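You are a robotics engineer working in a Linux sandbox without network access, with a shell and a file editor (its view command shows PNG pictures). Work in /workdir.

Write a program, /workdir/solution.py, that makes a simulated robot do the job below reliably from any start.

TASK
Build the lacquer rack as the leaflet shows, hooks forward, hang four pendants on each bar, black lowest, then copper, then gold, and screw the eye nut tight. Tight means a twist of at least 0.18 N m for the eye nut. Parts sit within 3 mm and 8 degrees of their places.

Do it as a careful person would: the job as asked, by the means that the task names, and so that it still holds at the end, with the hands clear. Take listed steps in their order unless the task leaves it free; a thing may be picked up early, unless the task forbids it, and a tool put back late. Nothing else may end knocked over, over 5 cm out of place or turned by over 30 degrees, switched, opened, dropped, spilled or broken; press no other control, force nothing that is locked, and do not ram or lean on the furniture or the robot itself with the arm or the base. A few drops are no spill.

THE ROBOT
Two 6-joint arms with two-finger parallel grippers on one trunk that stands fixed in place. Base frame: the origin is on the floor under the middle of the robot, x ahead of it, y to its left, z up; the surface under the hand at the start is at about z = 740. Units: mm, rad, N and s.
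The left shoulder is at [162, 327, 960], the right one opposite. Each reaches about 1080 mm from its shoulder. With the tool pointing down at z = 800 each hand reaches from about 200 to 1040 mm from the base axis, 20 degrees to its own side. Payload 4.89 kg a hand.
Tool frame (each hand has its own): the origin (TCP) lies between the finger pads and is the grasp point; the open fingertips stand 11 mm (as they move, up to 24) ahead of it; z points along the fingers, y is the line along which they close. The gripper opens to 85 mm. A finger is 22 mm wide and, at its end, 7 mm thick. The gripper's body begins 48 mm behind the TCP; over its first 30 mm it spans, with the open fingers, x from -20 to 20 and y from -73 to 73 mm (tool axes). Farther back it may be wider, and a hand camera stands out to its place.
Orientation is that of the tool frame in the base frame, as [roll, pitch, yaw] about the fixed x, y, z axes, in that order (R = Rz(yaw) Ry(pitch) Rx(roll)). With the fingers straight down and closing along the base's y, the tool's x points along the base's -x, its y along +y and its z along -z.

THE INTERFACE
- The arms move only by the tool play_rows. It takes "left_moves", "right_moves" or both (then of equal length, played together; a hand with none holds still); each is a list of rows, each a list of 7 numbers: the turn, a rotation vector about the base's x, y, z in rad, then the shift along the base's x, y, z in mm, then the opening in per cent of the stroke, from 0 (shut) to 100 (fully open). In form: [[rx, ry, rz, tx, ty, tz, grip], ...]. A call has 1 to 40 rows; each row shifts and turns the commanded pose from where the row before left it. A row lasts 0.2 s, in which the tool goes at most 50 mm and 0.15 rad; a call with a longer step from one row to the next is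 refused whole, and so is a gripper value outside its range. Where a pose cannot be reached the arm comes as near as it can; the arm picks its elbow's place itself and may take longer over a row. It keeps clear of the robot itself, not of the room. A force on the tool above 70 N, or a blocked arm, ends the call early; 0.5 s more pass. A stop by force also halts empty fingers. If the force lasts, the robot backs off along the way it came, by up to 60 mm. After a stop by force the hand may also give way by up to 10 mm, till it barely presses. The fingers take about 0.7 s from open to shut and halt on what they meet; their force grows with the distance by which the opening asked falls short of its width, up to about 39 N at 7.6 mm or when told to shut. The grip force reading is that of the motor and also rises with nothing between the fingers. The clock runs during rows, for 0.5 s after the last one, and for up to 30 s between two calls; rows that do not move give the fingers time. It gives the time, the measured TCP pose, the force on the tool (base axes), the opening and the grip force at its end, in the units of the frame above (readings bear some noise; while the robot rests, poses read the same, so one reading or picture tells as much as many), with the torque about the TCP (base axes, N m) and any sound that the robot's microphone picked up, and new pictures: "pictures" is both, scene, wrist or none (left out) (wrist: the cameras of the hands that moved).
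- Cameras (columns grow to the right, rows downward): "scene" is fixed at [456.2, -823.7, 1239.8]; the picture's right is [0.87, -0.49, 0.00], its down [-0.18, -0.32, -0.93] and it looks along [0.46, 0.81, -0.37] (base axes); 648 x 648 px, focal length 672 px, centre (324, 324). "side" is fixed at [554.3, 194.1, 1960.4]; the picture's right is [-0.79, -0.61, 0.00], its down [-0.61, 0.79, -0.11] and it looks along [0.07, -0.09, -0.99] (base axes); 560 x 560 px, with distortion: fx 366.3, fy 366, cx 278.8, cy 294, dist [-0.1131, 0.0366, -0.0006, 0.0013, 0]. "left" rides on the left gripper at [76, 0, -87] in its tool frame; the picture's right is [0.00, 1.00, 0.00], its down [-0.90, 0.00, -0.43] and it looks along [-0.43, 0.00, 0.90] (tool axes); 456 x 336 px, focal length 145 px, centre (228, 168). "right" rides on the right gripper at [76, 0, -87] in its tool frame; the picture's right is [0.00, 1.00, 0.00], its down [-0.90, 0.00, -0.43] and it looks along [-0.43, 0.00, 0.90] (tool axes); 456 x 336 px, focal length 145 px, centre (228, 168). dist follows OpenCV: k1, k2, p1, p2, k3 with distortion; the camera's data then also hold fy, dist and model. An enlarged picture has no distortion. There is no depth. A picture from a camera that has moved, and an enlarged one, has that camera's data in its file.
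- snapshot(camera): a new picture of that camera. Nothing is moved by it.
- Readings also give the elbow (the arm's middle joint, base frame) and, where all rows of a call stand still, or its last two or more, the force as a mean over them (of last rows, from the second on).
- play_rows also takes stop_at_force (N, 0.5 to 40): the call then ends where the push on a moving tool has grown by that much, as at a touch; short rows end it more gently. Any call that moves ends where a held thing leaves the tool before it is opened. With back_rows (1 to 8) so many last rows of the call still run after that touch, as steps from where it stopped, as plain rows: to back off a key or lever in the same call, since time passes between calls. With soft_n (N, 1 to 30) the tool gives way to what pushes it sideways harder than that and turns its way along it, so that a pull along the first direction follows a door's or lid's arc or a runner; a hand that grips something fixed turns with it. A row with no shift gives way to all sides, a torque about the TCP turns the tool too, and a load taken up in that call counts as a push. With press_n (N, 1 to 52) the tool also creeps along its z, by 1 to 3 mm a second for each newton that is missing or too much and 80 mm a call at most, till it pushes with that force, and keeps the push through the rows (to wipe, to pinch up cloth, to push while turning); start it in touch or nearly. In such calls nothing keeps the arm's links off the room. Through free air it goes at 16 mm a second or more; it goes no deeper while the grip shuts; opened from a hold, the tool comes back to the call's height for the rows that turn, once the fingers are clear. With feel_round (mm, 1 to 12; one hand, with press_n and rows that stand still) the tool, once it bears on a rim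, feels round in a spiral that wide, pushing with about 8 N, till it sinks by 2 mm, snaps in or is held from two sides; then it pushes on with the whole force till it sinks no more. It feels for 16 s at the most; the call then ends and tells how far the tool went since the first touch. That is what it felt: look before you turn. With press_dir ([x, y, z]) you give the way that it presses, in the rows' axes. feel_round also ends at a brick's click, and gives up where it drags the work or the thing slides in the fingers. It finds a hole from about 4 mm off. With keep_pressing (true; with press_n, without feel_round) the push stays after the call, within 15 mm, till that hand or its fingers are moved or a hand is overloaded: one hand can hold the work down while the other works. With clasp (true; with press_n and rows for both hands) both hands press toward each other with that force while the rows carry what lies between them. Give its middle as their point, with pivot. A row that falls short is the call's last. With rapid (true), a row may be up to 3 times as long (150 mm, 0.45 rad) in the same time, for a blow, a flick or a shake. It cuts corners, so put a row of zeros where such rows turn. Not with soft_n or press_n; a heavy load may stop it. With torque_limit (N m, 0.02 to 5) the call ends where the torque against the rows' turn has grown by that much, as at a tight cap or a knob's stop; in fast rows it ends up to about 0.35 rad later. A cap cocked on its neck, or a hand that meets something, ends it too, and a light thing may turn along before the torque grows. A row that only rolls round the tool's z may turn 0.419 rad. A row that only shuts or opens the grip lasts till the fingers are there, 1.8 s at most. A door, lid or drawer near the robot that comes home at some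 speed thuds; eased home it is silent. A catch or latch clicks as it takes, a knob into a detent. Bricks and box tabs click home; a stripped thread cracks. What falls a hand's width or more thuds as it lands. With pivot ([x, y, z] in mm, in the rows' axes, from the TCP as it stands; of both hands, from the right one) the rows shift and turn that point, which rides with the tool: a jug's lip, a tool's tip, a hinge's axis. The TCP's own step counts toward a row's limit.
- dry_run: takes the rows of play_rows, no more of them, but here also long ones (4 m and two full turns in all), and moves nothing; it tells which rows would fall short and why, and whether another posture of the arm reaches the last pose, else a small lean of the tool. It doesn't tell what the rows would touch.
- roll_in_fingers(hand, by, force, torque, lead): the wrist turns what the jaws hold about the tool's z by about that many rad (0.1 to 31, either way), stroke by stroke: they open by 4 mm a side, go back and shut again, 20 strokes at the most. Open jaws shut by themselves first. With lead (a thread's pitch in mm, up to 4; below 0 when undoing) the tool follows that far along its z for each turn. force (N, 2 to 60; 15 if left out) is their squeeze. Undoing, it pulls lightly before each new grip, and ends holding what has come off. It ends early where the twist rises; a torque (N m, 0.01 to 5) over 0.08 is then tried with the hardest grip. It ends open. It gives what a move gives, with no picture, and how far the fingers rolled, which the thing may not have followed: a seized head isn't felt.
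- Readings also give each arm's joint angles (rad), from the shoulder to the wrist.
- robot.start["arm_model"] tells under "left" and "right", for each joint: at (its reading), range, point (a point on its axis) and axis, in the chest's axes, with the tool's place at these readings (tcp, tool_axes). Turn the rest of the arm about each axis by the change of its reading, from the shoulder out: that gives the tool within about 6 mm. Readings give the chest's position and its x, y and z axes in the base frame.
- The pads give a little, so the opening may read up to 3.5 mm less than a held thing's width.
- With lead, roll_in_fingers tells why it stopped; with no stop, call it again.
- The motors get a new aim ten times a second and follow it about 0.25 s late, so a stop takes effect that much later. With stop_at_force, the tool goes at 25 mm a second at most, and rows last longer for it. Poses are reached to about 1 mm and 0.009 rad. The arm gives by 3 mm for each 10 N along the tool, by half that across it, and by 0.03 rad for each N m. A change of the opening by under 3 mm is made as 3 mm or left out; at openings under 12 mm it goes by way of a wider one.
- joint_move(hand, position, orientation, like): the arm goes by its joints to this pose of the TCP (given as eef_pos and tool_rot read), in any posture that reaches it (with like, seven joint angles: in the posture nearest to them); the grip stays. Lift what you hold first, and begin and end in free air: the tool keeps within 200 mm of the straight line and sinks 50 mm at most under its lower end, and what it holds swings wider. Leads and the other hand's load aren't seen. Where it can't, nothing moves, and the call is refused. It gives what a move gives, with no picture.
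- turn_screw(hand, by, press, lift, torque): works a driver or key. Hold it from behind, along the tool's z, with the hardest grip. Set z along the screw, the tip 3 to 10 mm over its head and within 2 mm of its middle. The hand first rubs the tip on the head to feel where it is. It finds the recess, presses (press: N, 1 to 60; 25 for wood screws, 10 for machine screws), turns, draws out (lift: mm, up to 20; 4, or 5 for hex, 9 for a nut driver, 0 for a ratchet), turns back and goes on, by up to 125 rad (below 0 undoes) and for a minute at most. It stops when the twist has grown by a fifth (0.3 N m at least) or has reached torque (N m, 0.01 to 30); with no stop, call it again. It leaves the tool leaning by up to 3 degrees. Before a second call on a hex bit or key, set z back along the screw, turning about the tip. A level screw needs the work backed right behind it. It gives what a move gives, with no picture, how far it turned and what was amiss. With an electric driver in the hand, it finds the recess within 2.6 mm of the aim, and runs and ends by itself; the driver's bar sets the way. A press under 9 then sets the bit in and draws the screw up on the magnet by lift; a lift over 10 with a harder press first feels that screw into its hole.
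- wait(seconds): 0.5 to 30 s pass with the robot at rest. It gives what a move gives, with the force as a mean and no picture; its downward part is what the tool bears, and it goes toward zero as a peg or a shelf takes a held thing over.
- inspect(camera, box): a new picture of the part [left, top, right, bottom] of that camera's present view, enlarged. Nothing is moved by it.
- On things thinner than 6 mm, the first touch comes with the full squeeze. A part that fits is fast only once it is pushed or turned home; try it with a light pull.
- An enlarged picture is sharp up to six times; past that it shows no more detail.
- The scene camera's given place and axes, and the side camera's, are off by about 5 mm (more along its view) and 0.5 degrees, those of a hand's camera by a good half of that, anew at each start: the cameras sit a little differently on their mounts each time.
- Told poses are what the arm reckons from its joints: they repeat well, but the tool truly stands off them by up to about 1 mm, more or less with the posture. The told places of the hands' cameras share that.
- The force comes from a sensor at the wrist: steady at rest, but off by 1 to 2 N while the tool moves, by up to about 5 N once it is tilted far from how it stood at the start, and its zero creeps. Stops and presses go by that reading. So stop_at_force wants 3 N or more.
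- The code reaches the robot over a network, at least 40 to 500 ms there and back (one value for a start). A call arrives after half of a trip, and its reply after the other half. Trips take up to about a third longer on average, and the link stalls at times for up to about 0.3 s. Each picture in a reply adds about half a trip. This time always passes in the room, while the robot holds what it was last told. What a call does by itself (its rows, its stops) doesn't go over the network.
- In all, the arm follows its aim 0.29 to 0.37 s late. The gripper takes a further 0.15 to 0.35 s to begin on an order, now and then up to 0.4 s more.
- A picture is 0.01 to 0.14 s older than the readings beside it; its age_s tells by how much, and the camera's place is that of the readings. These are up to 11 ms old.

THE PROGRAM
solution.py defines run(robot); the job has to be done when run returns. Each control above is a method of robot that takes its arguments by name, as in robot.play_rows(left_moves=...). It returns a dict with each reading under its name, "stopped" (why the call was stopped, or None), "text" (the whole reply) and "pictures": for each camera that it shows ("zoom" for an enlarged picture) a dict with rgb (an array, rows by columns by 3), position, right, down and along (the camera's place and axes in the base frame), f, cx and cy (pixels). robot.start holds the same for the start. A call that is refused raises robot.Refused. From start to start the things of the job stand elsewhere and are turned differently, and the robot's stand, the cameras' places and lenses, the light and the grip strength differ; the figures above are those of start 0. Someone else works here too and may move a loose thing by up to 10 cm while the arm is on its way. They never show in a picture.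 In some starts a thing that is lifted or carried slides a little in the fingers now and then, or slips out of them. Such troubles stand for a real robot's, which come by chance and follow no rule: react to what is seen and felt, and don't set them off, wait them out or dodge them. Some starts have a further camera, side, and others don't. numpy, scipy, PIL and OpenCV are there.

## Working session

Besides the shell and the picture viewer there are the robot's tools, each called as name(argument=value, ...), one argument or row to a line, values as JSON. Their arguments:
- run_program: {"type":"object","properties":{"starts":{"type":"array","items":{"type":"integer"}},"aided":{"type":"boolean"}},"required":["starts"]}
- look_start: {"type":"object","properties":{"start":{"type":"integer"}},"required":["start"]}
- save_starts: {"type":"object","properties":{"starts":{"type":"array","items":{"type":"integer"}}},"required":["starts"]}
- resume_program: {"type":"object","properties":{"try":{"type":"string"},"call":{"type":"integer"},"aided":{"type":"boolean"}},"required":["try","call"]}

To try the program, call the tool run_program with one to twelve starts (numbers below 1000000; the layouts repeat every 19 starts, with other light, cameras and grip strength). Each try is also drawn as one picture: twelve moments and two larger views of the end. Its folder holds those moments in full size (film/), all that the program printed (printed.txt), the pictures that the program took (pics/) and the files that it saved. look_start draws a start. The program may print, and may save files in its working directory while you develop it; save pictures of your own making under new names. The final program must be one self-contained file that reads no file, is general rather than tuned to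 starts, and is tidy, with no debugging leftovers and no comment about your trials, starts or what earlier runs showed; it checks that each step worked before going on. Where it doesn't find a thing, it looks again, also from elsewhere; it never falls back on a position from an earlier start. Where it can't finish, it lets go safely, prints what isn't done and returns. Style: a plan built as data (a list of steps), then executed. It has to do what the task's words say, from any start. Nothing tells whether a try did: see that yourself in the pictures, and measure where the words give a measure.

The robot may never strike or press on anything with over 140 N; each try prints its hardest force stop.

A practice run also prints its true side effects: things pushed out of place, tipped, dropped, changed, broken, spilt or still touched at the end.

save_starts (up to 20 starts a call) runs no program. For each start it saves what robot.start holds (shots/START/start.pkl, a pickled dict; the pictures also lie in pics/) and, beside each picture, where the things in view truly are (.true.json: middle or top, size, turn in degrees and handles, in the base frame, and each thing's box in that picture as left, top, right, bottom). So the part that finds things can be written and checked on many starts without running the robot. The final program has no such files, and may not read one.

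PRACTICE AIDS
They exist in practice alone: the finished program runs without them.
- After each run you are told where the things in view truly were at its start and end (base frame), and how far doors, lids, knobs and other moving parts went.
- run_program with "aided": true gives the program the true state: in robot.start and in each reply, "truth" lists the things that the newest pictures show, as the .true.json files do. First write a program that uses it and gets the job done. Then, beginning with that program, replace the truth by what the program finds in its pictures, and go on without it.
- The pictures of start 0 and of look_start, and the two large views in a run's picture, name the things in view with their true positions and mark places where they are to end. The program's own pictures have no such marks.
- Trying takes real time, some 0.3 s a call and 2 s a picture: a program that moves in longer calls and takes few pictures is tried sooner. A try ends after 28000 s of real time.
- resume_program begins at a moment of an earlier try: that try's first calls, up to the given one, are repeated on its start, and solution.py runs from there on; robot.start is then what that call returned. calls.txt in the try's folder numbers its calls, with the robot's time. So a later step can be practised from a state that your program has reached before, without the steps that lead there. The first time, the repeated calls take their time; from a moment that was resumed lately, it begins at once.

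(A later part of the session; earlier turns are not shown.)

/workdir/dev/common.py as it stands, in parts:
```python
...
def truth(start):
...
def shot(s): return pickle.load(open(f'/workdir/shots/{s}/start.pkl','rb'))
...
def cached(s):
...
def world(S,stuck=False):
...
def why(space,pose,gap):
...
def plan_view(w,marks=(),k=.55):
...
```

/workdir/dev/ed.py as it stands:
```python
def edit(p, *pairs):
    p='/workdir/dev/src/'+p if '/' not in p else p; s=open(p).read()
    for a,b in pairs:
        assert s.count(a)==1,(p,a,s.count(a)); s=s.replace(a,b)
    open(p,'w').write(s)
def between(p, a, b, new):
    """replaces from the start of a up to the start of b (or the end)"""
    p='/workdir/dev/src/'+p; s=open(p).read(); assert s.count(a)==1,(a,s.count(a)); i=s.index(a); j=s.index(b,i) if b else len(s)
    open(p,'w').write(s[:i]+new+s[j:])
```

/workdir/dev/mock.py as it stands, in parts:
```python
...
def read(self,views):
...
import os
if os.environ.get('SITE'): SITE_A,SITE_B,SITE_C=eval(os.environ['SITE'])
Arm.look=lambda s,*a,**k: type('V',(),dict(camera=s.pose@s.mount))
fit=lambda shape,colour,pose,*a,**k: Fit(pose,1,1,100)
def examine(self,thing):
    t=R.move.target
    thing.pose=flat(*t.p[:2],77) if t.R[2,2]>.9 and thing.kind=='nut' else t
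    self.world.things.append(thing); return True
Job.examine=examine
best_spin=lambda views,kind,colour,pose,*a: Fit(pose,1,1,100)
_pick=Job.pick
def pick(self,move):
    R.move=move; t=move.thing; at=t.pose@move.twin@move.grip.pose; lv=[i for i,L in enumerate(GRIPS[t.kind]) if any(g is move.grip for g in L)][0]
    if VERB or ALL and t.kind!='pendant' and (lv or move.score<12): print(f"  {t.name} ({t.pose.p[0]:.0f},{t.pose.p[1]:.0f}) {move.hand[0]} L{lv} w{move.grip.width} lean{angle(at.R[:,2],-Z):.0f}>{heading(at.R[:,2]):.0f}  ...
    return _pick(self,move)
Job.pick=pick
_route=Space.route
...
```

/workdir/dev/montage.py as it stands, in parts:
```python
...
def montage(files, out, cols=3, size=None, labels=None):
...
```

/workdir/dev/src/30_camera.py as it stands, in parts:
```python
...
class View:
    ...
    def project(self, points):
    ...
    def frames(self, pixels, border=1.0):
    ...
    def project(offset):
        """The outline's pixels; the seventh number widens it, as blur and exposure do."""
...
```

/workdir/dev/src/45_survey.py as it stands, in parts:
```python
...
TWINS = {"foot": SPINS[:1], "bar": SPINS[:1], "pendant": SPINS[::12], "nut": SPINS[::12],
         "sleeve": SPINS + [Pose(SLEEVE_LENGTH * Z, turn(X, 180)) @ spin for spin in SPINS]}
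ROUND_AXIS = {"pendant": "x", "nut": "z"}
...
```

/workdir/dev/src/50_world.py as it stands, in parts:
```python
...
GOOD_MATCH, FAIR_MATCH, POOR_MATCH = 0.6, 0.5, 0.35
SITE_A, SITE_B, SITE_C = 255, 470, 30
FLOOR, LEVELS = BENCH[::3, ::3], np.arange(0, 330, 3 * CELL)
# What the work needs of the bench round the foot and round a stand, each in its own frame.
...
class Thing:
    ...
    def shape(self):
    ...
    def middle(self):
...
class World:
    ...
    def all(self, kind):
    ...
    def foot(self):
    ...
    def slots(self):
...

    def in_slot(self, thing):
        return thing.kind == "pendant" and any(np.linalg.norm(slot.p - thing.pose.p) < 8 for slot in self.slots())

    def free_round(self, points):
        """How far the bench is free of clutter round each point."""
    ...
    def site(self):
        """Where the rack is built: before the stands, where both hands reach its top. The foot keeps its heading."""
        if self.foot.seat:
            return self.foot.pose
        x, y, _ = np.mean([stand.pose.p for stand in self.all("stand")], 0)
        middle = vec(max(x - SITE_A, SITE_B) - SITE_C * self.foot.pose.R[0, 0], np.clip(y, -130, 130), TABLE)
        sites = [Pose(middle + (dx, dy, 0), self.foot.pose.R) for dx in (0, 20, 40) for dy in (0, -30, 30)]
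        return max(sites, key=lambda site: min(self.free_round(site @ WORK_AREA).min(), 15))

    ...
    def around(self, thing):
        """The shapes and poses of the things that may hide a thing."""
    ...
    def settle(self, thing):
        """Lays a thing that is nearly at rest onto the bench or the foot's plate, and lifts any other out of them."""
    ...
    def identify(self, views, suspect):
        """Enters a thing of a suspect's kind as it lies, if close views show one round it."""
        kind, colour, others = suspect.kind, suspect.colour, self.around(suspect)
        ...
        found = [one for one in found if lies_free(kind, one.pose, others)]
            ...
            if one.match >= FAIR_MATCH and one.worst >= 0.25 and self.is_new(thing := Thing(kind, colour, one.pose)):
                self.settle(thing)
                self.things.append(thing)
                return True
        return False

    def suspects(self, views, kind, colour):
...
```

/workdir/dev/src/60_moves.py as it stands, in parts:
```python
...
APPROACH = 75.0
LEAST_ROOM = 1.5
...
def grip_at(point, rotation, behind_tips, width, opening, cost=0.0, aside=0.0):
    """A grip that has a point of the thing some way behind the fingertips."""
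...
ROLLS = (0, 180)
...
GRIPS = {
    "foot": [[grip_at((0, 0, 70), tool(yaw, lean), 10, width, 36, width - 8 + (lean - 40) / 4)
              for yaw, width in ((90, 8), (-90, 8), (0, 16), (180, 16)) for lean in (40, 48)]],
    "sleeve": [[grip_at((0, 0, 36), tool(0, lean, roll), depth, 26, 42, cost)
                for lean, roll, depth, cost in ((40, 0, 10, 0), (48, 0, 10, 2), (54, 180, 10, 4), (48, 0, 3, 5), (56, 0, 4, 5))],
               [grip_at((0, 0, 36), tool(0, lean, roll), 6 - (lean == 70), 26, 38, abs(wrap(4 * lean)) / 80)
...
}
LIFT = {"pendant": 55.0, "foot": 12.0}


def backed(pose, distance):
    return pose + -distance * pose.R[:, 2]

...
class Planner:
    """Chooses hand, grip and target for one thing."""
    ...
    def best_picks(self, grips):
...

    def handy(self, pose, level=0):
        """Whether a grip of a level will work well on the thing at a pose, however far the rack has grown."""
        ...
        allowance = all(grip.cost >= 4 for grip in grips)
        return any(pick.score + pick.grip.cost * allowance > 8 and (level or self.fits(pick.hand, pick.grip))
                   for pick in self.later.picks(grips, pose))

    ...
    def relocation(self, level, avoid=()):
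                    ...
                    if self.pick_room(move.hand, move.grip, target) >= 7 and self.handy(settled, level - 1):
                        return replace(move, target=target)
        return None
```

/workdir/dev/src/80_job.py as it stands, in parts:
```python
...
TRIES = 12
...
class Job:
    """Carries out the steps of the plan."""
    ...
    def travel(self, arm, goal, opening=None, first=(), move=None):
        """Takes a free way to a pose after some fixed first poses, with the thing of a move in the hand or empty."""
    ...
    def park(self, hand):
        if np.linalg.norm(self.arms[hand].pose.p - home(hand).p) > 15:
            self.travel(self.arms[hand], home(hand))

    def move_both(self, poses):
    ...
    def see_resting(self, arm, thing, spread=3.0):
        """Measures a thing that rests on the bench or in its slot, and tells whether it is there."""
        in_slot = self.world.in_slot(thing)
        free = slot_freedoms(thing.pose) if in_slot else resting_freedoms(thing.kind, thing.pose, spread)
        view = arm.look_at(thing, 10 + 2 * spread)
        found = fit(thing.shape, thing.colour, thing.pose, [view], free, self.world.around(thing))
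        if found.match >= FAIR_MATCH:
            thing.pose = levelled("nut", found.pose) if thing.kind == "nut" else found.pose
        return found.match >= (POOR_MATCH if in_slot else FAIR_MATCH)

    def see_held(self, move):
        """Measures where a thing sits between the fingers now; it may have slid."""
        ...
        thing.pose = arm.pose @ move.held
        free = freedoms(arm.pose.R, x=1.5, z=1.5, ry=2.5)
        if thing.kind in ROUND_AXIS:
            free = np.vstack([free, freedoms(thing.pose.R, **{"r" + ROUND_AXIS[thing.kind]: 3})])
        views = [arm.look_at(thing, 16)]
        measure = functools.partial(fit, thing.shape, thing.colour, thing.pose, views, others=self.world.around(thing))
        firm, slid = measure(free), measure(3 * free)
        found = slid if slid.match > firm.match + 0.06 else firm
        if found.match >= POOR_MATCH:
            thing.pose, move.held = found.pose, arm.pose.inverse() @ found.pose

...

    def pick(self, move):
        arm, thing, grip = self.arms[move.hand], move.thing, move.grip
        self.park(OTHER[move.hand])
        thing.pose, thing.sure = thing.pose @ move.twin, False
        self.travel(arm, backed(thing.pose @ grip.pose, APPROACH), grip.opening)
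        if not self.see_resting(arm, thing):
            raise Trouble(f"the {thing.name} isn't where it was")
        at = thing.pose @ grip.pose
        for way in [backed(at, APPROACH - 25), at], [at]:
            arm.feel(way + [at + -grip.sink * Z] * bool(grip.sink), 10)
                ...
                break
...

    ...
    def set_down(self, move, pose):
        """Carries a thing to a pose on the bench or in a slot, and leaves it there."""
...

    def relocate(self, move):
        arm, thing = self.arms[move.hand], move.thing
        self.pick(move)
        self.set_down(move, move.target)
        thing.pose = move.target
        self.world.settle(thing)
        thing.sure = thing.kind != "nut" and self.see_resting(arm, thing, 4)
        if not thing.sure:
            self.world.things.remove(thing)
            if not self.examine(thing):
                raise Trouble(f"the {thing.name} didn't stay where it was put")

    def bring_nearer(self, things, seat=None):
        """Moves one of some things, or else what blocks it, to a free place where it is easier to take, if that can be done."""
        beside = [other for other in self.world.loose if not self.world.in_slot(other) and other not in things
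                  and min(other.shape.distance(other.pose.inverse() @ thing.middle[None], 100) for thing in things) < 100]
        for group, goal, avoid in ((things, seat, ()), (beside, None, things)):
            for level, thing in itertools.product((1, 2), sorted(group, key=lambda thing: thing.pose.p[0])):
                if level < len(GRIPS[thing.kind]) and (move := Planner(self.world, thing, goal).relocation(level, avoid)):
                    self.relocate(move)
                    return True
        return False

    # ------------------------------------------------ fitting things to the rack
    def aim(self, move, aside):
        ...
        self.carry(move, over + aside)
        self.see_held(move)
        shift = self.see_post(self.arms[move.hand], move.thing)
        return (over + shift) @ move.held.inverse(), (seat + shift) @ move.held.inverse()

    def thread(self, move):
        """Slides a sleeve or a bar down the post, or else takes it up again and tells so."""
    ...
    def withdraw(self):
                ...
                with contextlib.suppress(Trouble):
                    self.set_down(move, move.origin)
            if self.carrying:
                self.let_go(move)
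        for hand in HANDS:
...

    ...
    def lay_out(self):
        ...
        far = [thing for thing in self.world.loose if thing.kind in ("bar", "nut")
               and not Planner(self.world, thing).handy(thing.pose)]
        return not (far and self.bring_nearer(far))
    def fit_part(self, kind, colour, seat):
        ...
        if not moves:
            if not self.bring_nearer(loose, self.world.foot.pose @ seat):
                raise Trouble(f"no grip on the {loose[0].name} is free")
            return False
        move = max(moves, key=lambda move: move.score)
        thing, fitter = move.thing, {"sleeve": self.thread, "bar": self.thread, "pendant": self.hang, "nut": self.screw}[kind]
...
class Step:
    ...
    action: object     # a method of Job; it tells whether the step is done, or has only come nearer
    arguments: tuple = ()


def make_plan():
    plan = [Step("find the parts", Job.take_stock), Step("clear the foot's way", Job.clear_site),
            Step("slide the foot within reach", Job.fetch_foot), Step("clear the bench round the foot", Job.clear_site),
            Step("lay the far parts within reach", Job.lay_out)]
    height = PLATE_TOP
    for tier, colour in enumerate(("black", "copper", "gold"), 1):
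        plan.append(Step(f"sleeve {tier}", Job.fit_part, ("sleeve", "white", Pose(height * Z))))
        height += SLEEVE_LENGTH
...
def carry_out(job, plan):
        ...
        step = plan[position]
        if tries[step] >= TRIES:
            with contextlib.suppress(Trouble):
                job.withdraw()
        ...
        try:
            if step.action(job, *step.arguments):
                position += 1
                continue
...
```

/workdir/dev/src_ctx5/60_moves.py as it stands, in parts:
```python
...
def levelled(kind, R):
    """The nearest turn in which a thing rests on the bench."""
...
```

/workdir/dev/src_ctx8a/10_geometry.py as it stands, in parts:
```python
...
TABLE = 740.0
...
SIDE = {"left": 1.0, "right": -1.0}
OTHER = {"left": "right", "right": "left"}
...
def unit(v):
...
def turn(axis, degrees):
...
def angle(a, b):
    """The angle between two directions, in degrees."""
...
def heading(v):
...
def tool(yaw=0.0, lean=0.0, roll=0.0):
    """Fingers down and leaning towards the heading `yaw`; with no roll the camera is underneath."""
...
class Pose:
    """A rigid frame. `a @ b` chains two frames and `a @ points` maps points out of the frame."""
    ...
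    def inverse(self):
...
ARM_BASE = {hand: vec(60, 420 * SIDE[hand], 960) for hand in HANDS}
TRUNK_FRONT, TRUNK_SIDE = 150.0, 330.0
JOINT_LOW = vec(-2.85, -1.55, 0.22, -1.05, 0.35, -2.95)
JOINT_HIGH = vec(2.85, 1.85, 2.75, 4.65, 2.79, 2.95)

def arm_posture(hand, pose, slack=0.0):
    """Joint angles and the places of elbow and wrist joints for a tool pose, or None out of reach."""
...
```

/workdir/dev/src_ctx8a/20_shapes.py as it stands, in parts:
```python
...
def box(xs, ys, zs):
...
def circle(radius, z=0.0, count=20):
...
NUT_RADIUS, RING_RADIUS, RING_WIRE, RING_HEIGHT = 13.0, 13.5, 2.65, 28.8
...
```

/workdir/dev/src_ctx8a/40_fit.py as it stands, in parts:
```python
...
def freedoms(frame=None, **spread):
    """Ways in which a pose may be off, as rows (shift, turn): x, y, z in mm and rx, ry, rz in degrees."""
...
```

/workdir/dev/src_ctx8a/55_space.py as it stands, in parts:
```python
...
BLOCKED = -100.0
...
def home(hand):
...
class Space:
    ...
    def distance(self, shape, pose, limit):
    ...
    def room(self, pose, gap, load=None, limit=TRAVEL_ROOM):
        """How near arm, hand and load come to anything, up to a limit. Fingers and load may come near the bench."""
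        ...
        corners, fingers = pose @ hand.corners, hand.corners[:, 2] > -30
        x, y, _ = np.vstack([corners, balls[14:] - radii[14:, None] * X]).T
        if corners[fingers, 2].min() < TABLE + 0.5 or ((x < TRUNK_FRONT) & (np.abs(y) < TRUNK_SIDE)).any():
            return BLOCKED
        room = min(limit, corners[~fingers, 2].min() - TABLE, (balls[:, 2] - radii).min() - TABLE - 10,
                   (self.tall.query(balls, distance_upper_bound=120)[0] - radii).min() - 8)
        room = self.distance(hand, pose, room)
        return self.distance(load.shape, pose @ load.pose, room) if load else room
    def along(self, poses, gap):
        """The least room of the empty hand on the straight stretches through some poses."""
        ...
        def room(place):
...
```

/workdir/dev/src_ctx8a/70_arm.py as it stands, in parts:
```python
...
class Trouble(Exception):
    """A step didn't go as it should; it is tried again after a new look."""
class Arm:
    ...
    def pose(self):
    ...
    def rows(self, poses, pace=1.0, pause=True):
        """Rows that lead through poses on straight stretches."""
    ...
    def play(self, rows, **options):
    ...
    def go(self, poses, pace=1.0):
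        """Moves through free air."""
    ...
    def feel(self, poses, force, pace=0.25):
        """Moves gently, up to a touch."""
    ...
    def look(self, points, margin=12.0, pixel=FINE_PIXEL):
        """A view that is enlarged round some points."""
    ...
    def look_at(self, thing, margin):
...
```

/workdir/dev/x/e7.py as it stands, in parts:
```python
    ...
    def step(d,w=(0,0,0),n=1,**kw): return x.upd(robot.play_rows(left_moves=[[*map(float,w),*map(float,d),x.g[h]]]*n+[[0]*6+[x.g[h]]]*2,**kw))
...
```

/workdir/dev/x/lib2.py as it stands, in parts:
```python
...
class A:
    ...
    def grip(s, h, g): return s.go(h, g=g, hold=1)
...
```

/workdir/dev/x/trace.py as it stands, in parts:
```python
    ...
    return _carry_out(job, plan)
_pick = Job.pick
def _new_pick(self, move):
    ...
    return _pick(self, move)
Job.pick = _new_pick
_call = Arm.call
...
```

```bash
cd /workdir; cp -r dev/src dev/src_ctx9a; python3 - <<'E'
exec(open('/workdir/dev/ed.py').read())
edit('50_world.py',
('''    def in_slot(self, thing):
        return thing.kind == "pendant" and any(np.linalg.norm(slot.p - thing.pose.p) < 8 for slot in self.slots())
''','''    def slot_of(self, thing):
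        """The slot that a thing stands in, or None."""
        return next((slot for slot in self.slots() if thing.kind == "pendant"
                     and np.linalg.norm(slot.p - thing.pose.p) < 8 and abs(slot.R[:, 0] @ thing.pose.R[:, 0]) > 0.9), None)
'''),
('''                self.settle(thing)
                self.things.append(thing)
''','''                self.settle(thing)
                # In a slot the eye is hard to see; it is taken to be on top till the pendant is seen in the hand.
                thing.pose = self.slot_of(thing) or thing.pose
                self.things.append(thing)
'''),
('''max(x - SITE_A, SITE_B) - SITE_C *''','''max(x - 255, 470) - 30 *'''),
('''SITE_A, SITE_B, SITE_C = 255, 470, 30
''',''))
edit('10_geometry.py',('''TRUNK_FRONT, TRUNK_SIDE = 150.0, 330.0
''','''TRUNK_FRONT, TRUNK_SIDE = 150.0, 330.0
SHOULDER_FRONT, SHOULDER_SIDE = 215.0, 200.0
'''))
edit('55_space.py',
('''        x, y, _ = np.vstack([corners, balls[14:] - radii[14:, None] * X]).T
        if corners[fingers, 2].min() < TABLE + 0.5 or ((x < TRUNK_FRONT) & (np.abs(y) < TRUNK_SIDE)).any():
            return BLOCKED
''','''        x, y, _ = np.vstack([corners, balls[14:] - radii[14:, None] * X]).T
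        at_trunk = (x < TRUNK_FRONT) & (np.abs(y) < TRUNK_SIDE)
        at_other_shoulder = (x < SHOULDER_FRONT) & (SIDE[self.hand] * y < -SHOULDER_SIDE)
        if corners[fingers, 2].min() < TABLE + 0.5 or (at_trunk | at_other_shoulder).any():
            return BLOCKED
'''))
edit('60_moves.py',
('''    def handy(self, pose, level=0):''','''    def handy(self, pose, level=0, least=8):'''),
('''pick.grip.cost * allowance > 8 and''','''pick.grip.cost * allowance > least and'''))
edit('80_job.py',
('''        if np.linalg.norm(self.arms[hand].pose.p - home(hand).p) > 15:
            self.travel(self.arms[hand], home(hand))
''','''        arm = self.arms[hand]
        if np.linalg.norm(arm.pose.p - home(hand).p) > 15:
            try:
                self.travel(arm, home(hand))
            except Trouble:
                self.back_out(arm)
                self.travel(arm, home(hand))

    def back_out(self, arm):
        """Feels a way out for a hand that has no planned one."""
        space, here = self.space(arm.hand), arm.pose
        shifts = [80 * (Z + X), 80 * (Z + SIDE[arm.hand] * Y), 120 * Z, -100 * here.R[:, 2]]
        arm.feel([here + max(shifts, key=lambda shift: space.along([here + shift / 4, here + shift], arm.gap))], 10)
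'''),
('''        in_slot = self.world.in_slot(thing)
''','''        in_slot = self.world.slot_of(thing)
'''),
('''        if found.match >= FAIR_MATCH:
            thing.pose = levelled("nut", found.pose) if thing.kind == "nut" else found.pose
        return found.match >= (POOR_MATCH if in_slot else FAIR_MATCH)
''','''        if found.match >= FAIR_MATCH:
            thing.pose = levelled("nut", found.pose) if thing.kind == "nut" else found.pose
        return found.match >= (POOR_MATCH if thing.kind == "pendant" else FAIR_MATCH)
'''),
('''        free = freedoms(arm.pose.R, x=1.5, z=1.5, ry=2.5)
        if thing.kind in ROUND_AXIS:
            free = np.vstack([free, freedoms(thing.pose.R, **{"r" + ROUND_AXIS[thing.kind]: 3})])
        views = [arm.look_at(thing, 16)]
        measure = functools.partial(fit, thing.shape, thing.colour, thing.pose, views, others=self.world.around(thing))
        firm, slid = measure(free), measure(3 * free)
        found = slid if slid.match > firm.match + 0.06 else firm
''','''        views, others = [arm.look_at(thing, 16)], self.world.around(thing)
        free = sliding = freedoms(arm.pose.R, x=1.5, z=1.5, ry=2.5)
        if thing.kind in ROUND_AXIS:
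            free = np.vstack([free, freedoms(thing.pose.R, **{"r" + ROUND_AXIS[thing.kind]: 3})])
        found, *moved = [fit(thing.shape, thing.colour, thing.pose, views, scale * free, others) for scale in (1, 3)]
        if thing.kind == "pendant":
            moved.append(best_spin(views, thing.kind, thing.colour, thing.pose, sliding, others))
        for one in moved:
            found = one if one.match > found.match + 0.05 else found
'''),
('''        beside = [other for other in self.world.loose if not self.world.in_slot(other) and other not in things
                  and min(other.shape.distance(other.pose.inverse() @ thing.middle[None], 100) for thing in things) < 100]
''','''        middles = cKDTree([thing.middle for thing in things])
        beside = [other for other in self.world.loose if other not in things and not self.world.slot_of(other)
                  and middles.query(other.pose @ other.shape.skin)[0].min() < 100]
'''),
('''        self.see_held(move)
        view = arm.look(bar.pose''','''        self.see_held(move)
        if angle(move.thing.pose.R[:, 2], Z) > 35:
            move.origin = move.origin @ Pose(R=move.target.R.T @ move.thing.pose.R)
            raise Trouble(f"the {move.thing.name} isn't held eye up")
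        view = arm.look(bar.pose'''),
('''                    self.set_down(move, move.origin)
''','''                    self.set_down(move, move.origin)
                    move.thing.sure = bool(self.world.slot_of(move.thing))
'''),
('''.handy(thing.pose)]''','''.handy(thing.pose, least=6)]'''),
('''            if not self.bring_nearer(loose, self.world.foot.pose @ seat):
                raise''','''            if not self.bring_nearer(loose, self.world.foot.pose @ seat):
                for thing in loose:
                    thing.sure = False
                raise'''))
edit('/workdir/dev/mock.py',("if os.environ.get('SITE'): SITE_A,SITE_B,SITE_C=eval(os.environ['SITE'])\n",""))
E
grep -n "in_slot" dev/src/*.py dev/mock.py; bash dev/mockall.sh
```

```text
dev/src/80_job.py:87:        in_slot = self.world.slot_of(thing)
dev/src/80_job.py:88:        free = slot_freedoms(thing.pose) if in_slot else resting_freedoms(thing.kind, thing.pose, spread)
0: foot yaw 174 site [619. -20.]The rack is built.
   [230 calls, sim 942 s, cpu 32 s]
1: foot yaw -176 site [ 570. -120.]TROUBLE no grip on the nut is free rack 19
   [182 calls, sim 619 s, cpu 32 s]
2: foot yaw -150 site [ 496. -120.]The rack is built.
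   [213 calls, sim 917 s, cpu 38 s]
3: foot yaw -16 site [ 511. -120.]The rack is built.
   [205 calls, sim 929 s, cpu 39 s]
4: foot yaw 175 site [569.  30.]The rack is built.
   [205 calls, sim 894 s, cpu 34 s]
5: foot yaw 180 site [520.  30.]The rack is built.
   [202 calls, sim 892 s, cpu 40 s]
6: foot yaw -24 site [533.  80.]The rack is built.
   [206 calls, sim 921 s, cpu 31 s]
7: foot yaw -179 site [500. -66.]The rack is built.
   [215 calls, sim 916 s, cpu 47 s]
8: foot yaw -163 site [499. -19.]The rack is built.
   [212 calls, sim 899 s, cpu 44 s]
9: foot yaw 71 site [480. -70.]The rack is built.
   [201 calls, sim 893 s, cpu 35 s]
10: foot yaw -180 site [ 568. -120.]The rack is built.
   [197 calls, sim 872 s, cpu 34 s]
11: foot yaw -176 site [570. -21.]The rack is built.
   [205 calls, sim 885 s, cpu 27 s]
12: foot yaw -15 site [481.  31.]The rack is built.
   [202 calls, sim 916 s, cpu 31 s]
13: foot yaw -178 site [ 570. -120.]The rack is built.
   [223 calls, sim 935 s, cpu 41 s]
14: foot yaw -164 site [619. -21.]The rack is built.
   [210 calls, sim 895 s, cpu 31 s]
15: foot yaw 178 site [521. -70.]The rack is built.
   [209 calls, sim 893 s, cpu 38 s]
16: foot yaw 175 site [500. -20.]The rack is built.
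   [205 calls, sim 890 s, cpu 41 s]
17: foot yaw -176 site [569.  80.]The rack is built.
   [206 calls, sim 899 s, cpu 41 s]
18: foot yaw -174 site [520.  30.]Not done: lay the far parts within reach, sleeve 1, bar 1, black pendant 1, black pendant 2, black pendant 3, black pendant 4, sleeve 2, bar 2, copper pendant 1, copper pendant 2, copper pendant 3, copper pendant 4, sleeve 3, bar 3, gold pendant 1, gold pendant 2, gold pendant 3, gold pendant 4, eye nut, tighten the nut, check the rack, hands clear
   [125 calls, sim 320 s, cpu 15 s]
```

```bash
cd /workdir; export OMP_NUM_THREADS=1 OPENBLAS_NUM_THREADS=1; python3 dev/mock.py 18 -v | cut -c1-1800
```

```text
18: foot yaw -174 site [520.  30.]  nut (539,-160) r L1 w26 lean43>-100 s12 -> (530,-180);  bar (547,42) r L1 w22 lean0>0 s11 -> (500,-330);  foot (758,79) l L0 w8 lean40>-84 s20;  nut (530,-180) r L1 w26 lean0>0 s12 -> (530,-180);  nut (530,-180) r L1 w26 lean0>0 s12 -> (530,-180);  nut (530,-180) r L1 w26 lean0>0 s12 -> (530,-180);  nut (530,-180) r L1 w26 lean0>0 s12 -> (530,-180);  nut (530,-180) r L1 w26 lean0>0 s12 -> (530,-180);  nut (530,-180) r L1 w26 lean0>0 s12 -> (530,-180);  nut (530,-180) r L1 w26 lean0>0 s12 -> (530,-180);  nut (530,-180) r L1 w26 lean0>0 s12 -> (530,-180);  nut (530,-180) r L1 w26 lean0>0 s12 -> (530,-180);  nut (530,-180) r L1 w26 lean0>0 s12 -> (530,-180);  nut (530,-180) r L1 w26 lean0>0 s12 -> (530,-180);  nut (530,-180) r L1 w26 lean0>0 s12 -> (530,-180);Not done: lay the far parts within reach, sleeve 1, bar 1, black pendant 1, black pendant 2, black pendant 3, black pendant 4, sleeve 2, bar 2, copper pendant 1, copper pendant 2, copper pendant 3, copper pendant 4, sleeve 3, bar 3, gold pendant 1, gold pendant 2, gold pendant 3, gold pendant 4, eye nut, tighten the nut,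 check the rack, hands clear
   [125 calls, sim 320 s, cpu 15 s]
```

```bash
cd /workdir; export OMP_NUM_THREADS=1 OPENBLAS_NUM_THREADS=1; python3 - <<'E'
exec(open('/workdir/dev/ed.py').read())
edit('/workdir/dev/mock.py',("if t.R[2,2]>.9 and thing.kind=='nut' else t","if t.R[2,2]>.9 and thing.kind=='nut' and R.move.origin.R[2,2]<.9 else t"))
edit('80_job.py',
('''    arguments: tuple = ()
''','''    arguments: tuple = ()
    needed: bool = True   # false for a step that only makes later ones easier
'''),
('''    plan = [Step("find the parts", Job.take_stock), Step("clear the foot's way", Job.clear_site),
            Step("slide the foot within reach", Job.fetch_foot), Step("clear the bench round the foot", Job.clear_site),
            Step("lay the far parts within reach", Job.lay_out)]
''','''    plan = [Step("find the parts", Job.take_stock),
            Step("clear the foot's way", Job.clear_site, needed=False),
            Step("slide the foot within reach", Job.fetch_foot),
            Step("clear the bench round the foot", Job.clear_site, needed=False),
            Step("lay the far parts within reach", Job.lay_out, needed=False)]
'''),
('''        if tries[step] >= TRIES:
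''','''        if tries[step] >= TRIES and step.needed:
'''),
('''            if step.action(job, *step.arguments):
''','''            if tries[step] >= TRIES or step.action(job, *step.arguments):
'''))
E
python3 dev/mock.py 18 -a | cut -c1-800
cat > /tmp/t2.py <<'E'
exec(open('/workdir/dev/common.py').read())
w=world(1); nut=w.all('nut')[0]; print(nut.pose.p,nut.pose.R)
im=plan_view(w,k=.7)
V=cached(1); vs=sorted([v for v in V if v.frames(v.project(nut.middle),5)],key=lambda v:np.linalg.norm(v.camera.p-nut.middle))[:2]
ims=[cv2.resize(im,(640,485))]+[cv2.resize(v.raw,(640,485)) for v in vs]+[cv2.resize(shot(1)['pictures']['scene']['rgb'],(640,640))[60:545]]
montage(ims,'/workdir/dev/v/m1.png',2)
E
python3 /tmp/t2.py
```

```text
18: foot yaw -174 site [520.  30.]  nut (539,-160) r L1 w26 lean43>-100 s12 -> (530,-180);  bar (547,42) r L1 w22 lean0>0 s11 -> (500,-330);  nut (530,-180) r L1 w26 lean0>0 s12 -> (530,-180);  bar (730,360) l L1 w22 lean0>0 s12 -> (620,360);  bar (936,30) l L1 w5 lean35>-0 s7 -> (770,30);  bar (770,30) l L0 w22 lean40>-120 s12;  bar (500,-330) r L0 w22 lean40>-75 s10;  bar (620,360) l L0 w22 lean40>18 s8;The rack is built.
   [211 calls, sim 899 s, cpu 40 s]
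[1109.51 -382.17  756.5 ] [[ 0.31  0.22 -0.92]
 [ 0.07 -0.98 -0.21]
 [-0.95 -0.   -0.32]]
```

View /workdir/dev/v/m1.png

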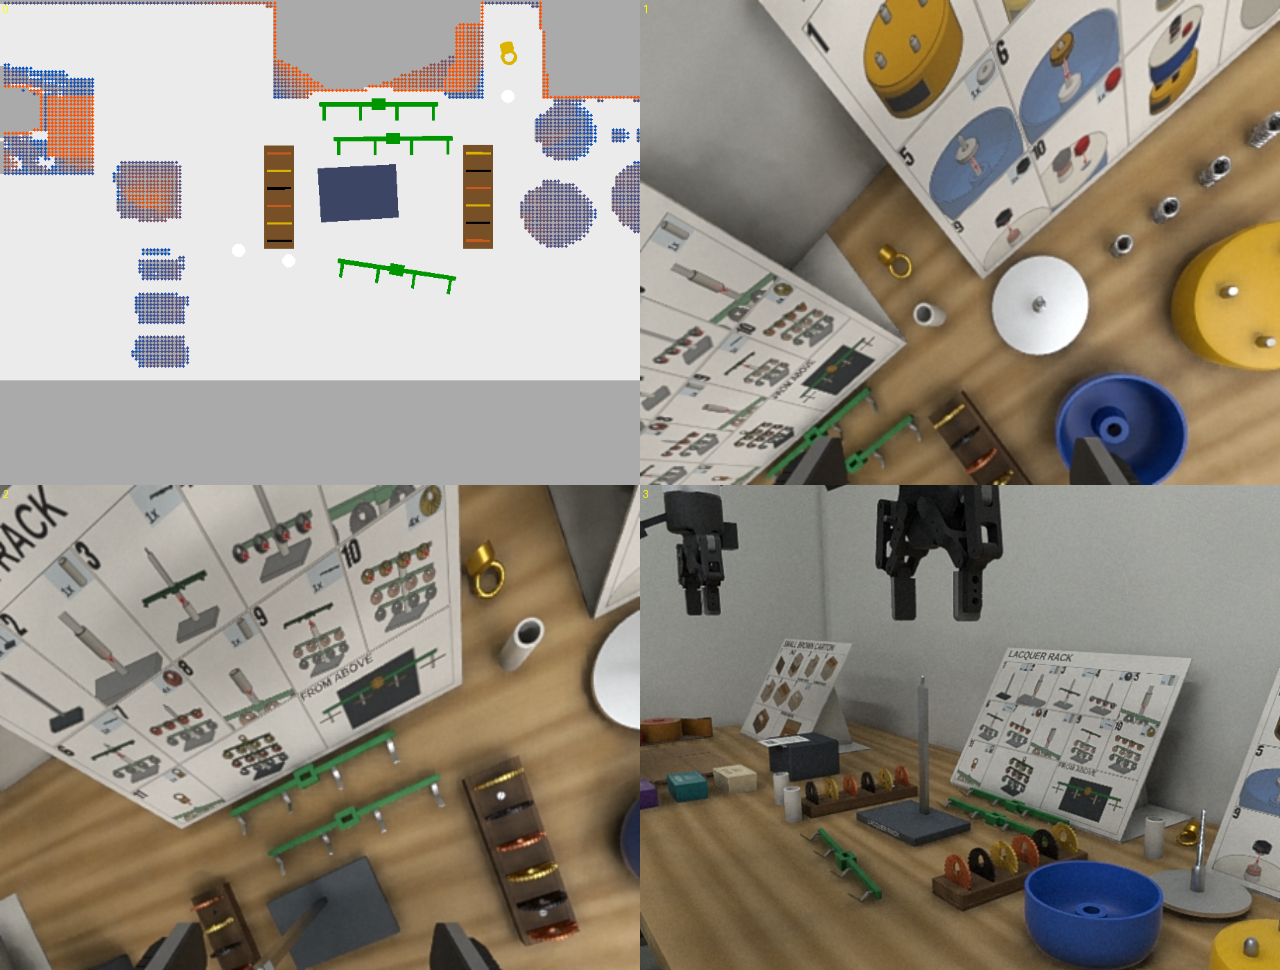

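```bash
cd /workdir; export OMP_NUM_THREADS=1 OPENBLAS_NUM_THREADS=1; cat > /tmp/t2.py <<'E'
exec(open('/workdir/dev/common.py').read())
w=world(1); nut=w.all('nut')[0]
w.things=[t for t in w.things if not (t.kind=='sleeve' and t.pose.p[0]>900)]
P=Planner(w,nut); sp=P.spaces['right']
C=w.clutter
for z in (745,775,805,835,865,900,950):
    c=C[(abs(C[:,2]-z)<5)&(C[:,0]>990)&(C[:,0]<1130)]; l=c[c[:,1]>-382]; r=c[c[:,1]<-382]
    print(z,[(x,l[abs(l[:,0]-x)<5][:,1].min(initial=0).round(),r[abs(r[:,0]-x)<5][:,1].max(initial=-999).round()) for x in (1000,1030,1060,1100)])
for lv in (1,2):
  for g in GRIPS['nut'][lv]:
    for tw in TWINS['nut']:
        at=nut.pose@tw@g.pose
        if at.R[2,2]>-.5 or arm_posture('right',at) is None: continue
        print(lv,f"lean{angle(at.R[:,2],-Z):.0f}>{heading(at.R[:,2]):.0f} cam{'up' if at.R[2,0]>0 else 'dn'} op{g.opening}",why(sp,at,g.opening),'|',why(sp,backed(at,75),g.opening),'| lift',why(sp,at+20*Z,26))
E
python3 /tmp/t2.py | sed 's/np.float64//g' | head -60
```

```text
745 [(1000, (-332.0), (-460.0)), (1030, (-332.0), (-460.0)), (1060, (-332.0), (-460.0)), (1100, (-332.0), (-460.0))]
775 [(1000, (-280.0), (-460.0)), (1030, (-272.0), (-460.0)), (1060, (-280.0), (-460.0)), (1100, (-318.0), (-460.0))]
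805 [(1000, (0.0), (-460.0)), (1030, (-325.0), (-460.0)), (1060, (-280.0), (-460.0)), (1100, (-332.0), (-460.0))]
835 [(1000, (0.0), (-460.0)), (1030, (-325.0), (-460.0)), (1060, (-332.0), (-460.0)), (1100, (-332.0), (-460.0))]
865 [(1000, (0.0), (-460.0)), (1030, (-318.0), (-460.0)), (1060, (-325.0), (-460.0)), (1100, (-325.0), (-460.0))]
900 [(1000, (0.0), (-468.0)), (1030, (-310.0), (-460.0)), (1060, (-325.0), (-460.0)), (1100, (-325.0), (-460.0))]
950 [(1000, (0.0), (-468.0)), (1030, (-288.0), (-468.0)), (1060, (-295.0), (-460.0)), (1100, (-295.0), (-460.0))]
1 lean43>13 camdn op46 tip=8.3 arm=4.0 hand=-2.7 | hand=-7.7 | lift arm=6.8 hand=-1.0
1 lean52>13 camup op46 tip=7.1 arm=-32.1 hand=-4.2 | arm=-9.8 hand=-6.9 | lift arm=-13.3 hand=-2.6
2 lean52>-32 camdn op46 arm=-24.9 hand=-6.7 | hand=-2.5 | lift arm=-11.8 hand=-6.7
2 lean52>-32 camup op46 arm=-24.9 hand=-6.7 | hand=-2.5 | lift arm=-11.8 hand=-6.7
2 lean38>-17 camdn op46 tip=9.6 arm=-8.1 hand=-2.8 | hand=-2.2 | lift arm=-1.7 hand=-3.1
2 lean38>-17 camup op46 tip=9.6 arm=-8.1 hand=-2.8 | hand=-2.2 | lift arm=-1.7 hand=-3.1
2 lean42>-17 camdn op46 tip=9.2 arm=-3.9 hand=-1.1 | hand=-0.3 | lift arm=-1.3 hand=-3.1
2 lean52>-17 camdn op46 tip=7.8 body=8.3 arm=-38.4 hand=-3.6 | arm=-14.3 hand=-1.9 | lift arm=-23.2 hand=-3.1
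2 lean33>-2 camdn op38 tip=9.2 hand=-7.0 | hand=-0.0 | lift hand=-7.9
2 lean38>-2 camdn op38 tip=8.7 arm=10.8 hand=-8.3 | hand=2.4 | lift hand=-8.4
2 lean42>-2 camdn op38 tip=8.3 arm=7.4 hand=-8.2 | hand=2.9 | lift hand=-8.7
2 lean52>-2 camdn op38 tip=7.0 body=8.3 arm=-40.1 hand=-7.8 | arm=-7.9 hand=6.8 | lift arm=-22.0 hand=-8.5
2 lean33>13 camdn op38 tip=9.2 arm=2.0 hand=-1.3 | arm=11.8 hand=-6.8 | lift arm=3.4 hand=-0.9
2 lean33>13 camup op38 tip=9.2 arm=2.0 hand=-0.3 | arm=11.8 hand=-6.8 | lift arm=3.4 hand=-0.9
2 lean38>13 camdn op38 tip=8.7 arm=2.2 hand=-1.9 | hand=-7.0 | lift arm=5.4 hand=-1.0
2 lean38>13 camup op38 tip=8.7 arm=2.2 hand=-1.9 | hand=-7.0 | lift arm=5.4 hand=-1.0
2 lean42>13 camdn op38 tip=8.3 arm=3.7 hand=-2.2 | hand=-8.1 | lift arm=6.5 hand=-1.0
2 lean42>13 camup op38 tip=8.3 arm=3.7 hand=-2.2 | hand=-8.1 | lift arm=6.5 hand=-1.0
2 lean52>13 camdn op38 tip=7.0 body=8.3 arm=-32.0 hand=-4.5 | arm=-9.7 hand=-7.7 | lift arm=-13.2 hand=-2.6
2 lean52>13 camup op38 tip=7.0 arm=-32.0 hand=-4.5 | arm=-9.7 hand=-7.7 | lift arm=-13.2 hand=-2.6
2 lean38>28 camdn op38 tip=8.7 arm=-27.7 hand=-7.6 | arm=-9.1 hand=-4.8 | lift arm=-27.5 hand=-6.7
2 lean38>28 camup op38 tip=8.7 arm=-27.7 hand=-7.6 | arm=-9.1 hand=-4.8 | lift arm=-27.5 hand=-6.7
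2 lean42>28 camdn op38 tip=8.3 arm=-28.2 hand=-6.9 | arm=3.2 hand=-5.2 | lift arm=-27.8 hand=-7.7
2 lean42>28 camup op38 tip=8.3 arm=-28.2 hand=-6.9 | arm=3.2 hand=-5.2 | lift arm=-27.8 hand=-7.7
2 lean52>28 camdn op38 tip=7.0 body=8.3 arm=-39.5 hand=-8.1 | arm=-2.8 hand=-8.5 | lift arm=-24.3 hand=-7.9
2 lean52>28 camup op38 tip=7.0 arm=-39.5 hand=-8.1 | arm=-2.8 hand=-8.5 | lift arm=-24.3 hand=-7.9
2 lean52>43 camdn op46 tip=7.8 body=8.3 arm=-43.6 hand=-6.3 | arm=-0.2 hand=-7.3 | lift arm=-43.7 hand=-6.8
2 lean52>43 camup op46 tip=7.8 arm=-43.6 hand=-6.3 | arm=-0.2 hand=-3.3 | lift arm=-43.7 hand=-6.8
```

```bash
cd /workdir; export OMP_NUM_THREADS=1 OPENBLAS_NUM_THREADS=1; cat > /tmp/t2.py <<'E'
exec(open('/workdir/dev/common.py').read())
w=world(1); nut=w.all('nut')[0]
V=cached(1); vs=sorted([v for v in V if v.frames(v.project(nut.middle),5)],key=lambda v:np.linalg.norm(v.camera.p-nut.middle))[:2]
def ray(v,u):
    u=np.array(u)*(456/640,336/485); return v.camera.R@np.r_[(u-v.centre)/v.focal,1]
def plane(v,u,z=740):
    r=ray(v,u); return (v.camera.p+r*(z-v.camera.p[2])/r[2]).round(0)
print([v.camera.p.round() for v in vs])
print('ours',plane(vs[0],(265,343)),plane(vs[1],(461,200)),'other',plane(vs[0],(343,277)),plane(vs[1],(594,132)))
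print([(t['name'],t['centre'],t.get('size')) for t in truth(1)][:30])
E
python3 /tmp/t2.py
```

```text
[array([ 904., -479., 1183.]), array([ 895., -213., 1182.])]
ours [1002. -326.  740.] [1000. -330.  740.] other [ 999. -467.  740.] [ 999. -469.  740.]
[('rack foot', [802.0, -78.0, 859.0], [160.0, 110.0, 238.0]), ('spacer sleeve', [664.0, 66.0, 767.0], [26.0, 26.0, 54.0]), ('hook bar', [633.0, -156.0, 748.0], [245.0, 45.0, 16.0]), ('black fan pendant', [705.0, 85.0, 770.0], [50.0, 3.0, 49.0]), ('black fan pendant', [741.0, -325.0, 770.0], [50.0, 3.0, 49.0]), ('black fan pendant', [813.0, 85.0, 770.0], [50.0, 3.0, 49.0]), ('black fan pendant', [849.0, -325.0, 770.0], [50.0, 3.0, 49.0]), ('spacer sleeve', [685.0, 169.0, 767.0], [26.0, 26.0, 54.0]), ('hook bar', [903.0, -150.0, 748.0], [245.0, 45.0, 16.0]), ('copper fan pendant', [705.0, -325.0, 770.0], [50.0, 3.0, 49.0]), ('copper fan pendant', [777.0, 85.0, 770.0], [50.0, 3.0, 49.0]), ('copper fan pendant', [813.0, -325.0, 770.0], [50.0, 3.0, 49.0]), ('copper fan pendant', [885.0, 85.0, 770.0], [50.0, 3.0, 49.0]), ('spacer sleeve', [1002.0, -386.0, 767.0], [26.0, 26.0, 54.0]), ('hook bar', [974.0, -120.0, 748.0], [245.0, 45.0, 16.0]), ('gold fan pendant', [741.0, 85.0, 770.0], [50.0, 3.0, 49.0])]
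```

```bash
cd /workdir; export OMP_NUM_THREADS=1 OPENBLAS_NUM_THREADS=1; python3 - <<'E'
exec(open('/workdir/dev/ed.py').read())
edit('60_moves.py',
('''LIFT = {"pendant": 55.0, "foot": 12.0}
''','''LIFT = {"pendant": 55.0, "foot": 12.0}
# Where the shut fingertips may bear on a thing to drag it, and how far its top is above these points.
DRAG_SPOTS = {"pendant": (np.vstack([circle(15, count=8)[:, [2, 0, 1]], np.zeros(3)]), 2.0), "nut": ([RING_HEIGHT * Z], 0.0),
              "sleeve": ([27 * Z], 13.0), "bar": (box([0], (-75, 0, 75), [9]), 6.0)}
'''),
('''                        return replace(move, target=target)
        return None
''','''                        return replace(move, target=target)
        return None

    def dragging(self):
        """A move that draws the thing into the open, if no grip on it is free; or None."""
        pose, (spots, rise), touches, moves = self.thing.pose, DRAG_SPOTS[self.kind], [], []
        if self.world.slot_of(self.thing) or any(self.best_picks(grips) for grips in GRIPS[self.kind][1:]):
            return None
        for spot, yaw, lean, roll in itertools.product(pose @ spots + rise * Z, range(0, 360, 15), (20, 40, 55), ROLLS):
            touch = grip_at(spot, tool(yaw, lean, roll), 0, 1, 0, np.linalg.norm(spot - pose.p) / 8, -8 if roll else 8)
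            touches.append(replace(touch, pose=pose.inverse() @ touch.pose))
        for move, veer in itertools.product(self.best_picks(touches)[:60], (0, -35, 35, -70, 70)):
            at, space = pose @ move.twin @ move.grip.pose, self.spaces[move.hand]
            for shift in np.outer(np.arange(15, 140, 15), turn(Z, veer) @ unit(-at.R[:, 2] * (1, 1, 0))):
                if space.room(at + shift, 1) < LEAST_ROOM or space.distance(self.thing.shape, pose + shift + 3 * Z, 1.0) <= 0:
                    break
                if shift @ shift > 30 ** 2 and self.world.free_round(pose.p[None] + shift)[0] > 25:
                    gain = min(space.tall.query(pose.p + shift + 40 * Z)[0], 110) - np.linalg.norm(shift) / 20 - abs(veer) / 5
                    moves.append(replace(move, score=move.score + gain, target=pose @ move.twin + shift))
        return max(moves, key=lambda move: move.score, default=None)
'''))
edit('80_job.py',
('''    def pick(self, move):
        arm, thing, grip = self.arms[move.hand], move.thing, move.grip
        self.park(OTHER[move.hand])
        thing.pose, thing.sure = thing.pose @ move.twin, False
        self.travel(arm, backed(thing.pose @ grip.pose, APPROACH), grip.opening)
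        if not self.see_resting(arm, thing):
            raise Trouble(f"the {thing.name} isn't where it was")
        at = thing.pose @ grip.pose
''','''    def approach(self, move):
        """Brings the hand before a thing and measures it. Gives the tool's pose for the grip."""
        arm, thing = self.arms[move.hand], move.thing
        self.park(OTHER[move.hand])
        thing.pose, thing.sure = thing.pose @ move.twin, False
        self.travel(arm, backed(thing.pose @ move.grip.pose, APPROACH), move.grip.opening)
        if not self.see_resting(arm, thing):
            raise Trouble(f"the {thing.name} isn't where it was")
        return thing.pose @ move.grip.pose

    def pick(self, move):
        arm, thing, grip = self.arms[move.hand], move.thing, move.grip
        at = self.approach(move)
'''),
('''    def relocate(self, move):
        arm, thing = self.arms[move.hand], move.thing
        self.pick(move)
        self.set_down(move, move.target)
        thing.pose = move.target
''','''    def drag(self, move):
        """Presses the shut fingertips on a thing and draws it over the bench."""
        arm, at = self.arms[move.hand], self.approach(move)
        arm.feel([backed(at, APPROACH - 25), at + 6 * Z, at + -5 * Z], 5)
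        way = (move.target.p - move.thing.pose.p) * (1, 1, 0)
        arm.play(arm.rows([arm.pose + way], 0.12), press_n=6, press_dir=[0, 0, -1])
        arm.go([arm.pose + 20 * Z, backed(arm.pose + 20 * Z, APPROACH - 15)])

    def see_moved(self, move):
        """Measures a thing that has been left on the bench."""
        arm, thing = self.arms[move.hand], move.thing
        thing.pose = move.target
'''),
('''                    self.relocate(move)
                    return True
        return False
''','''                    self.pick(move)
                    self.set_down(move, move.target)
                    self.see_moved(move)
                    return True
        for thing in things:
            if move := Planner(self.world, thing).dragging():
                self.drag(move)
                self.see_moved(move)
                return True
        return False
'''))
edit('/workdir/dev/mock.py',
('''_pick=Job.pick
def pick(self,move):
    R.move=move; t=move.thing; at=t.pose@move.twin@move.grip.pose; lv=[i for i,L in enumerate(GRIPS[t.kind]) if any(g is move.grip for g in L)][0]
''','''_pick=Job.approach
def pick(self,move):
    R.move=move; t=move.thing; at=t.pose@move.twin@move.grip.pose; lv=([i for i,L in enumerate(GRIPS[t.kind]) if any(g is move.grip for g in L)]+['DRAG'])[0]
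    if lv=='DRAG': move.origin=t.pose; print(' drag',end='')
'''),('Job.pick=pick','Job.approach=pick'),
("    t=R.move.target\n","    t=R.move.target\n    if R.move.grip.width==1: t=thing.pose\n"))
edit('/workdir/dev/x/trace.py',('_pick = Job.pick','_pick = Job.approach'),('Job.pick = _new_pick','Job.approach = _new_pick'))
E
python3 dev/mock.py 1 -a | cut -c1-1500
```

```text
1: foot yaw -176 site [ 570. -120.]  bar (645,-157) r L1 w22 lean0>0 s12 -> (590,-450);  bar (986,-119) r L1 w5 lean35>-0 s7 -> (860,210);  sleeve (1002,-386) r L1 w26 lean20>0 s10 -> (830,-210);  bar (590,-450) r L0 w22 lean40>-99 s11;  bar (915,-149) r L0 w22 lean40>90 s10;  bar (860,210) l L0 w22 lean40>-0 s9;TROUBLE no grip on the nut is free rack 19
   [182 calls, sim 619 s, cpu 32 s]
```

```bash
cd /workdir; export OMP_NUM_THREADS=1 OPENBLAS_NUM_THREADS=1; cat > /tmp/t2.py <<'E'
exec(open('/workdir/dev/common.py').read())
w=world(1); nut=w.all('nut')[0]
w.things=[t for t in w.things if not (t.kind=='sleeve' and t.pose.p[0]>900)]
P=Planner(w,nut); sp=P.spaces['right']; spot=nut.pose@(RING_HEIGHT*Z); print(spot)
for yaw in (-10,-5,0,5,10,15):
  for lean in (25,32,40,47,55):
    for roll in (0,180):
        at=grip_at(spot, tool(yaw, lean, roll), 0, 1, 0, 0, -8 if roll else 8).pose
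        if arm_posture('right',at): print(yaw,lean,roll,why(sp,at,1),'|',why(sp,backed(at,75),1),'| lift',why(sp,at+20*Z,1))
E
python3 /tmp/t2.py | sed 's/np.float64//g' | head -60
```

```text
[1082.88 -388.14  747.32]
-10 32 0 tip=7.3 hand=-8.2 | hand=-0.5 | lift hand=-7.6
-10 40 0 tip=7.3 arm=7.5 hand=-7.0 | hand=3.8 | lift hand=-7.0
-10 47 0 tip=7.2 arm=-25.0 hand=-8.3 | arm=13.4 hand=10.8 | lift arm=-6.1 hand=-7.3
-10 55 0 tip=6.6 body=2.0 arm=-55.5 hand=-8.4 | arm=-29.8 hand=-2.1 | lift arm=-42.0 hand=-6.3
-5 32 0 tip=7.3 hand=-4.7 | hand=4.7 | lift hand=-3.8
-5 40 0 tip=7.3 arm=10.8 hand=-4.3 | hand=9.3 | lift hand=-4.3
-5 47 0 tip=7.2 arm=-20.3 hand=-4.3 |  | lift arm=-1.0 hand=-4.3
-5 55 0 tip=6.6 body=2.0 armT=14.9 arm=-54.2 hand=-3.4 | arm=-25.3 hand=8.0 | lift arm=-36.6 hand=-3.5
0 32 0 tip=7.3 hand=-1.1 | hand=9.3 | lift hand=0.3
0 40 0 tip=7.3 arm=14.1 hand=0.6 | hand=9.3 | lift hand=0.6
0 47 0 tip=7.2 arm=-16.2 hand=0.6 | hand=14.3 | lift arm=3.2 hand=0.6
0 55 0 tip=6.6 body=2.0 arm=-51.3 hand=3.1 | arm=-25.0 | lift arm=-35.0 hand=2.1
5 32 0 tip=7.3 hand=3.0 | hand=1.8 | lift hand=3.0
5 40 0 tip=7.3 hand=3.6 | hand=1.8 | lift hand=3.7
5 47 0 tip=7.2 arm=-15.3 hand=3.1 | hand=7.9 | lift arm=4.6 hand=3.1
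5 55 0 tip=6.6 body=2.0 arm=-52.3 hand=2.4 | arm=-27.0 hand=14.1 | lift arm=-33.4 hand=2.4
10 32 0 tip=7.3 arm=9.1 hand=1.6 | hand=-3.9 | lift arm=9.9 hand=1.6
10 32 180 tip=7.3 arm=9.1 hand=1.6 | hand=-3.9 | lift arm=9.9 hand=1.6
10 40 0 tip=7.3 arm=14.7 hand=0.3 | hand=-6.2 | lift hand=-0.6
10 40 180 tip=7.3 arm=14.7 hand=0.3 | hand=-6.2 | lift hand=-0.6
10 47 0 tip=7.2 arm=-13.7 hand=-1.0 | hand=2.2 | lift arm=5.3 hand=-1.0
10 47 180 tip=7.2 arm=-13.7 hand=-1.0 | hand=2.2 | lift arm=5.3 hand=-1.0
10 55 0 tip=6.6 body=2.0 arm=-51.5 hand=-2.3 | arm=-29.7 hand=3.1 | lift arm=-31.8 hand=-2.3
10 55 180 tip=6.6 arm=-51.5 hand=-2.3 | arm=-29.7 hand=3.1 | lift arm=-31.8 hand=-2.3
15 32 0 tip=7.3 arm=0.9 hand=-1.0 | arm=13.5 hand=-8.8 | lift arm=1.2 hand=-1.0
15 32 180 tip=7.3 arm=0.9 hand=-1.0 | arm=13.5 hand=-8.8 | lift arm=1.2 hand=-1.0
15 40 0 tip=7.3 arm=5.6 hand=-3.0 | hand=-9.3 | lift arm=5.6 hand=-3.0
15 40 180 tip=7.3 arm=5.6 hand=-3.0 | hand=-9.3 | lift arm=5.6 hand=-3.0
15 47 0 tip=7.2 arm=-11.9 hand=-4.9 | hand=-5.9 | lift arm=4.5 hand=-4.9
15 47 180 tip=7.2 arm=-11.9 hand=-4.9 | hand=-5.9 | lift arm=4.5 hand=-4.9
15 55 0 tip=6.6 body=2.0 arm=-49.9 hand=-6.8 | arm=-27.4 hand=2.0 | lift arm=-34.8 hand=-6.8
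15 55 180 tip=6.6 arm=-49.9 hand=-6.8 | arm=-27.4 hand=-0.1 | lift arm=-34.8 hand=-6.8
```

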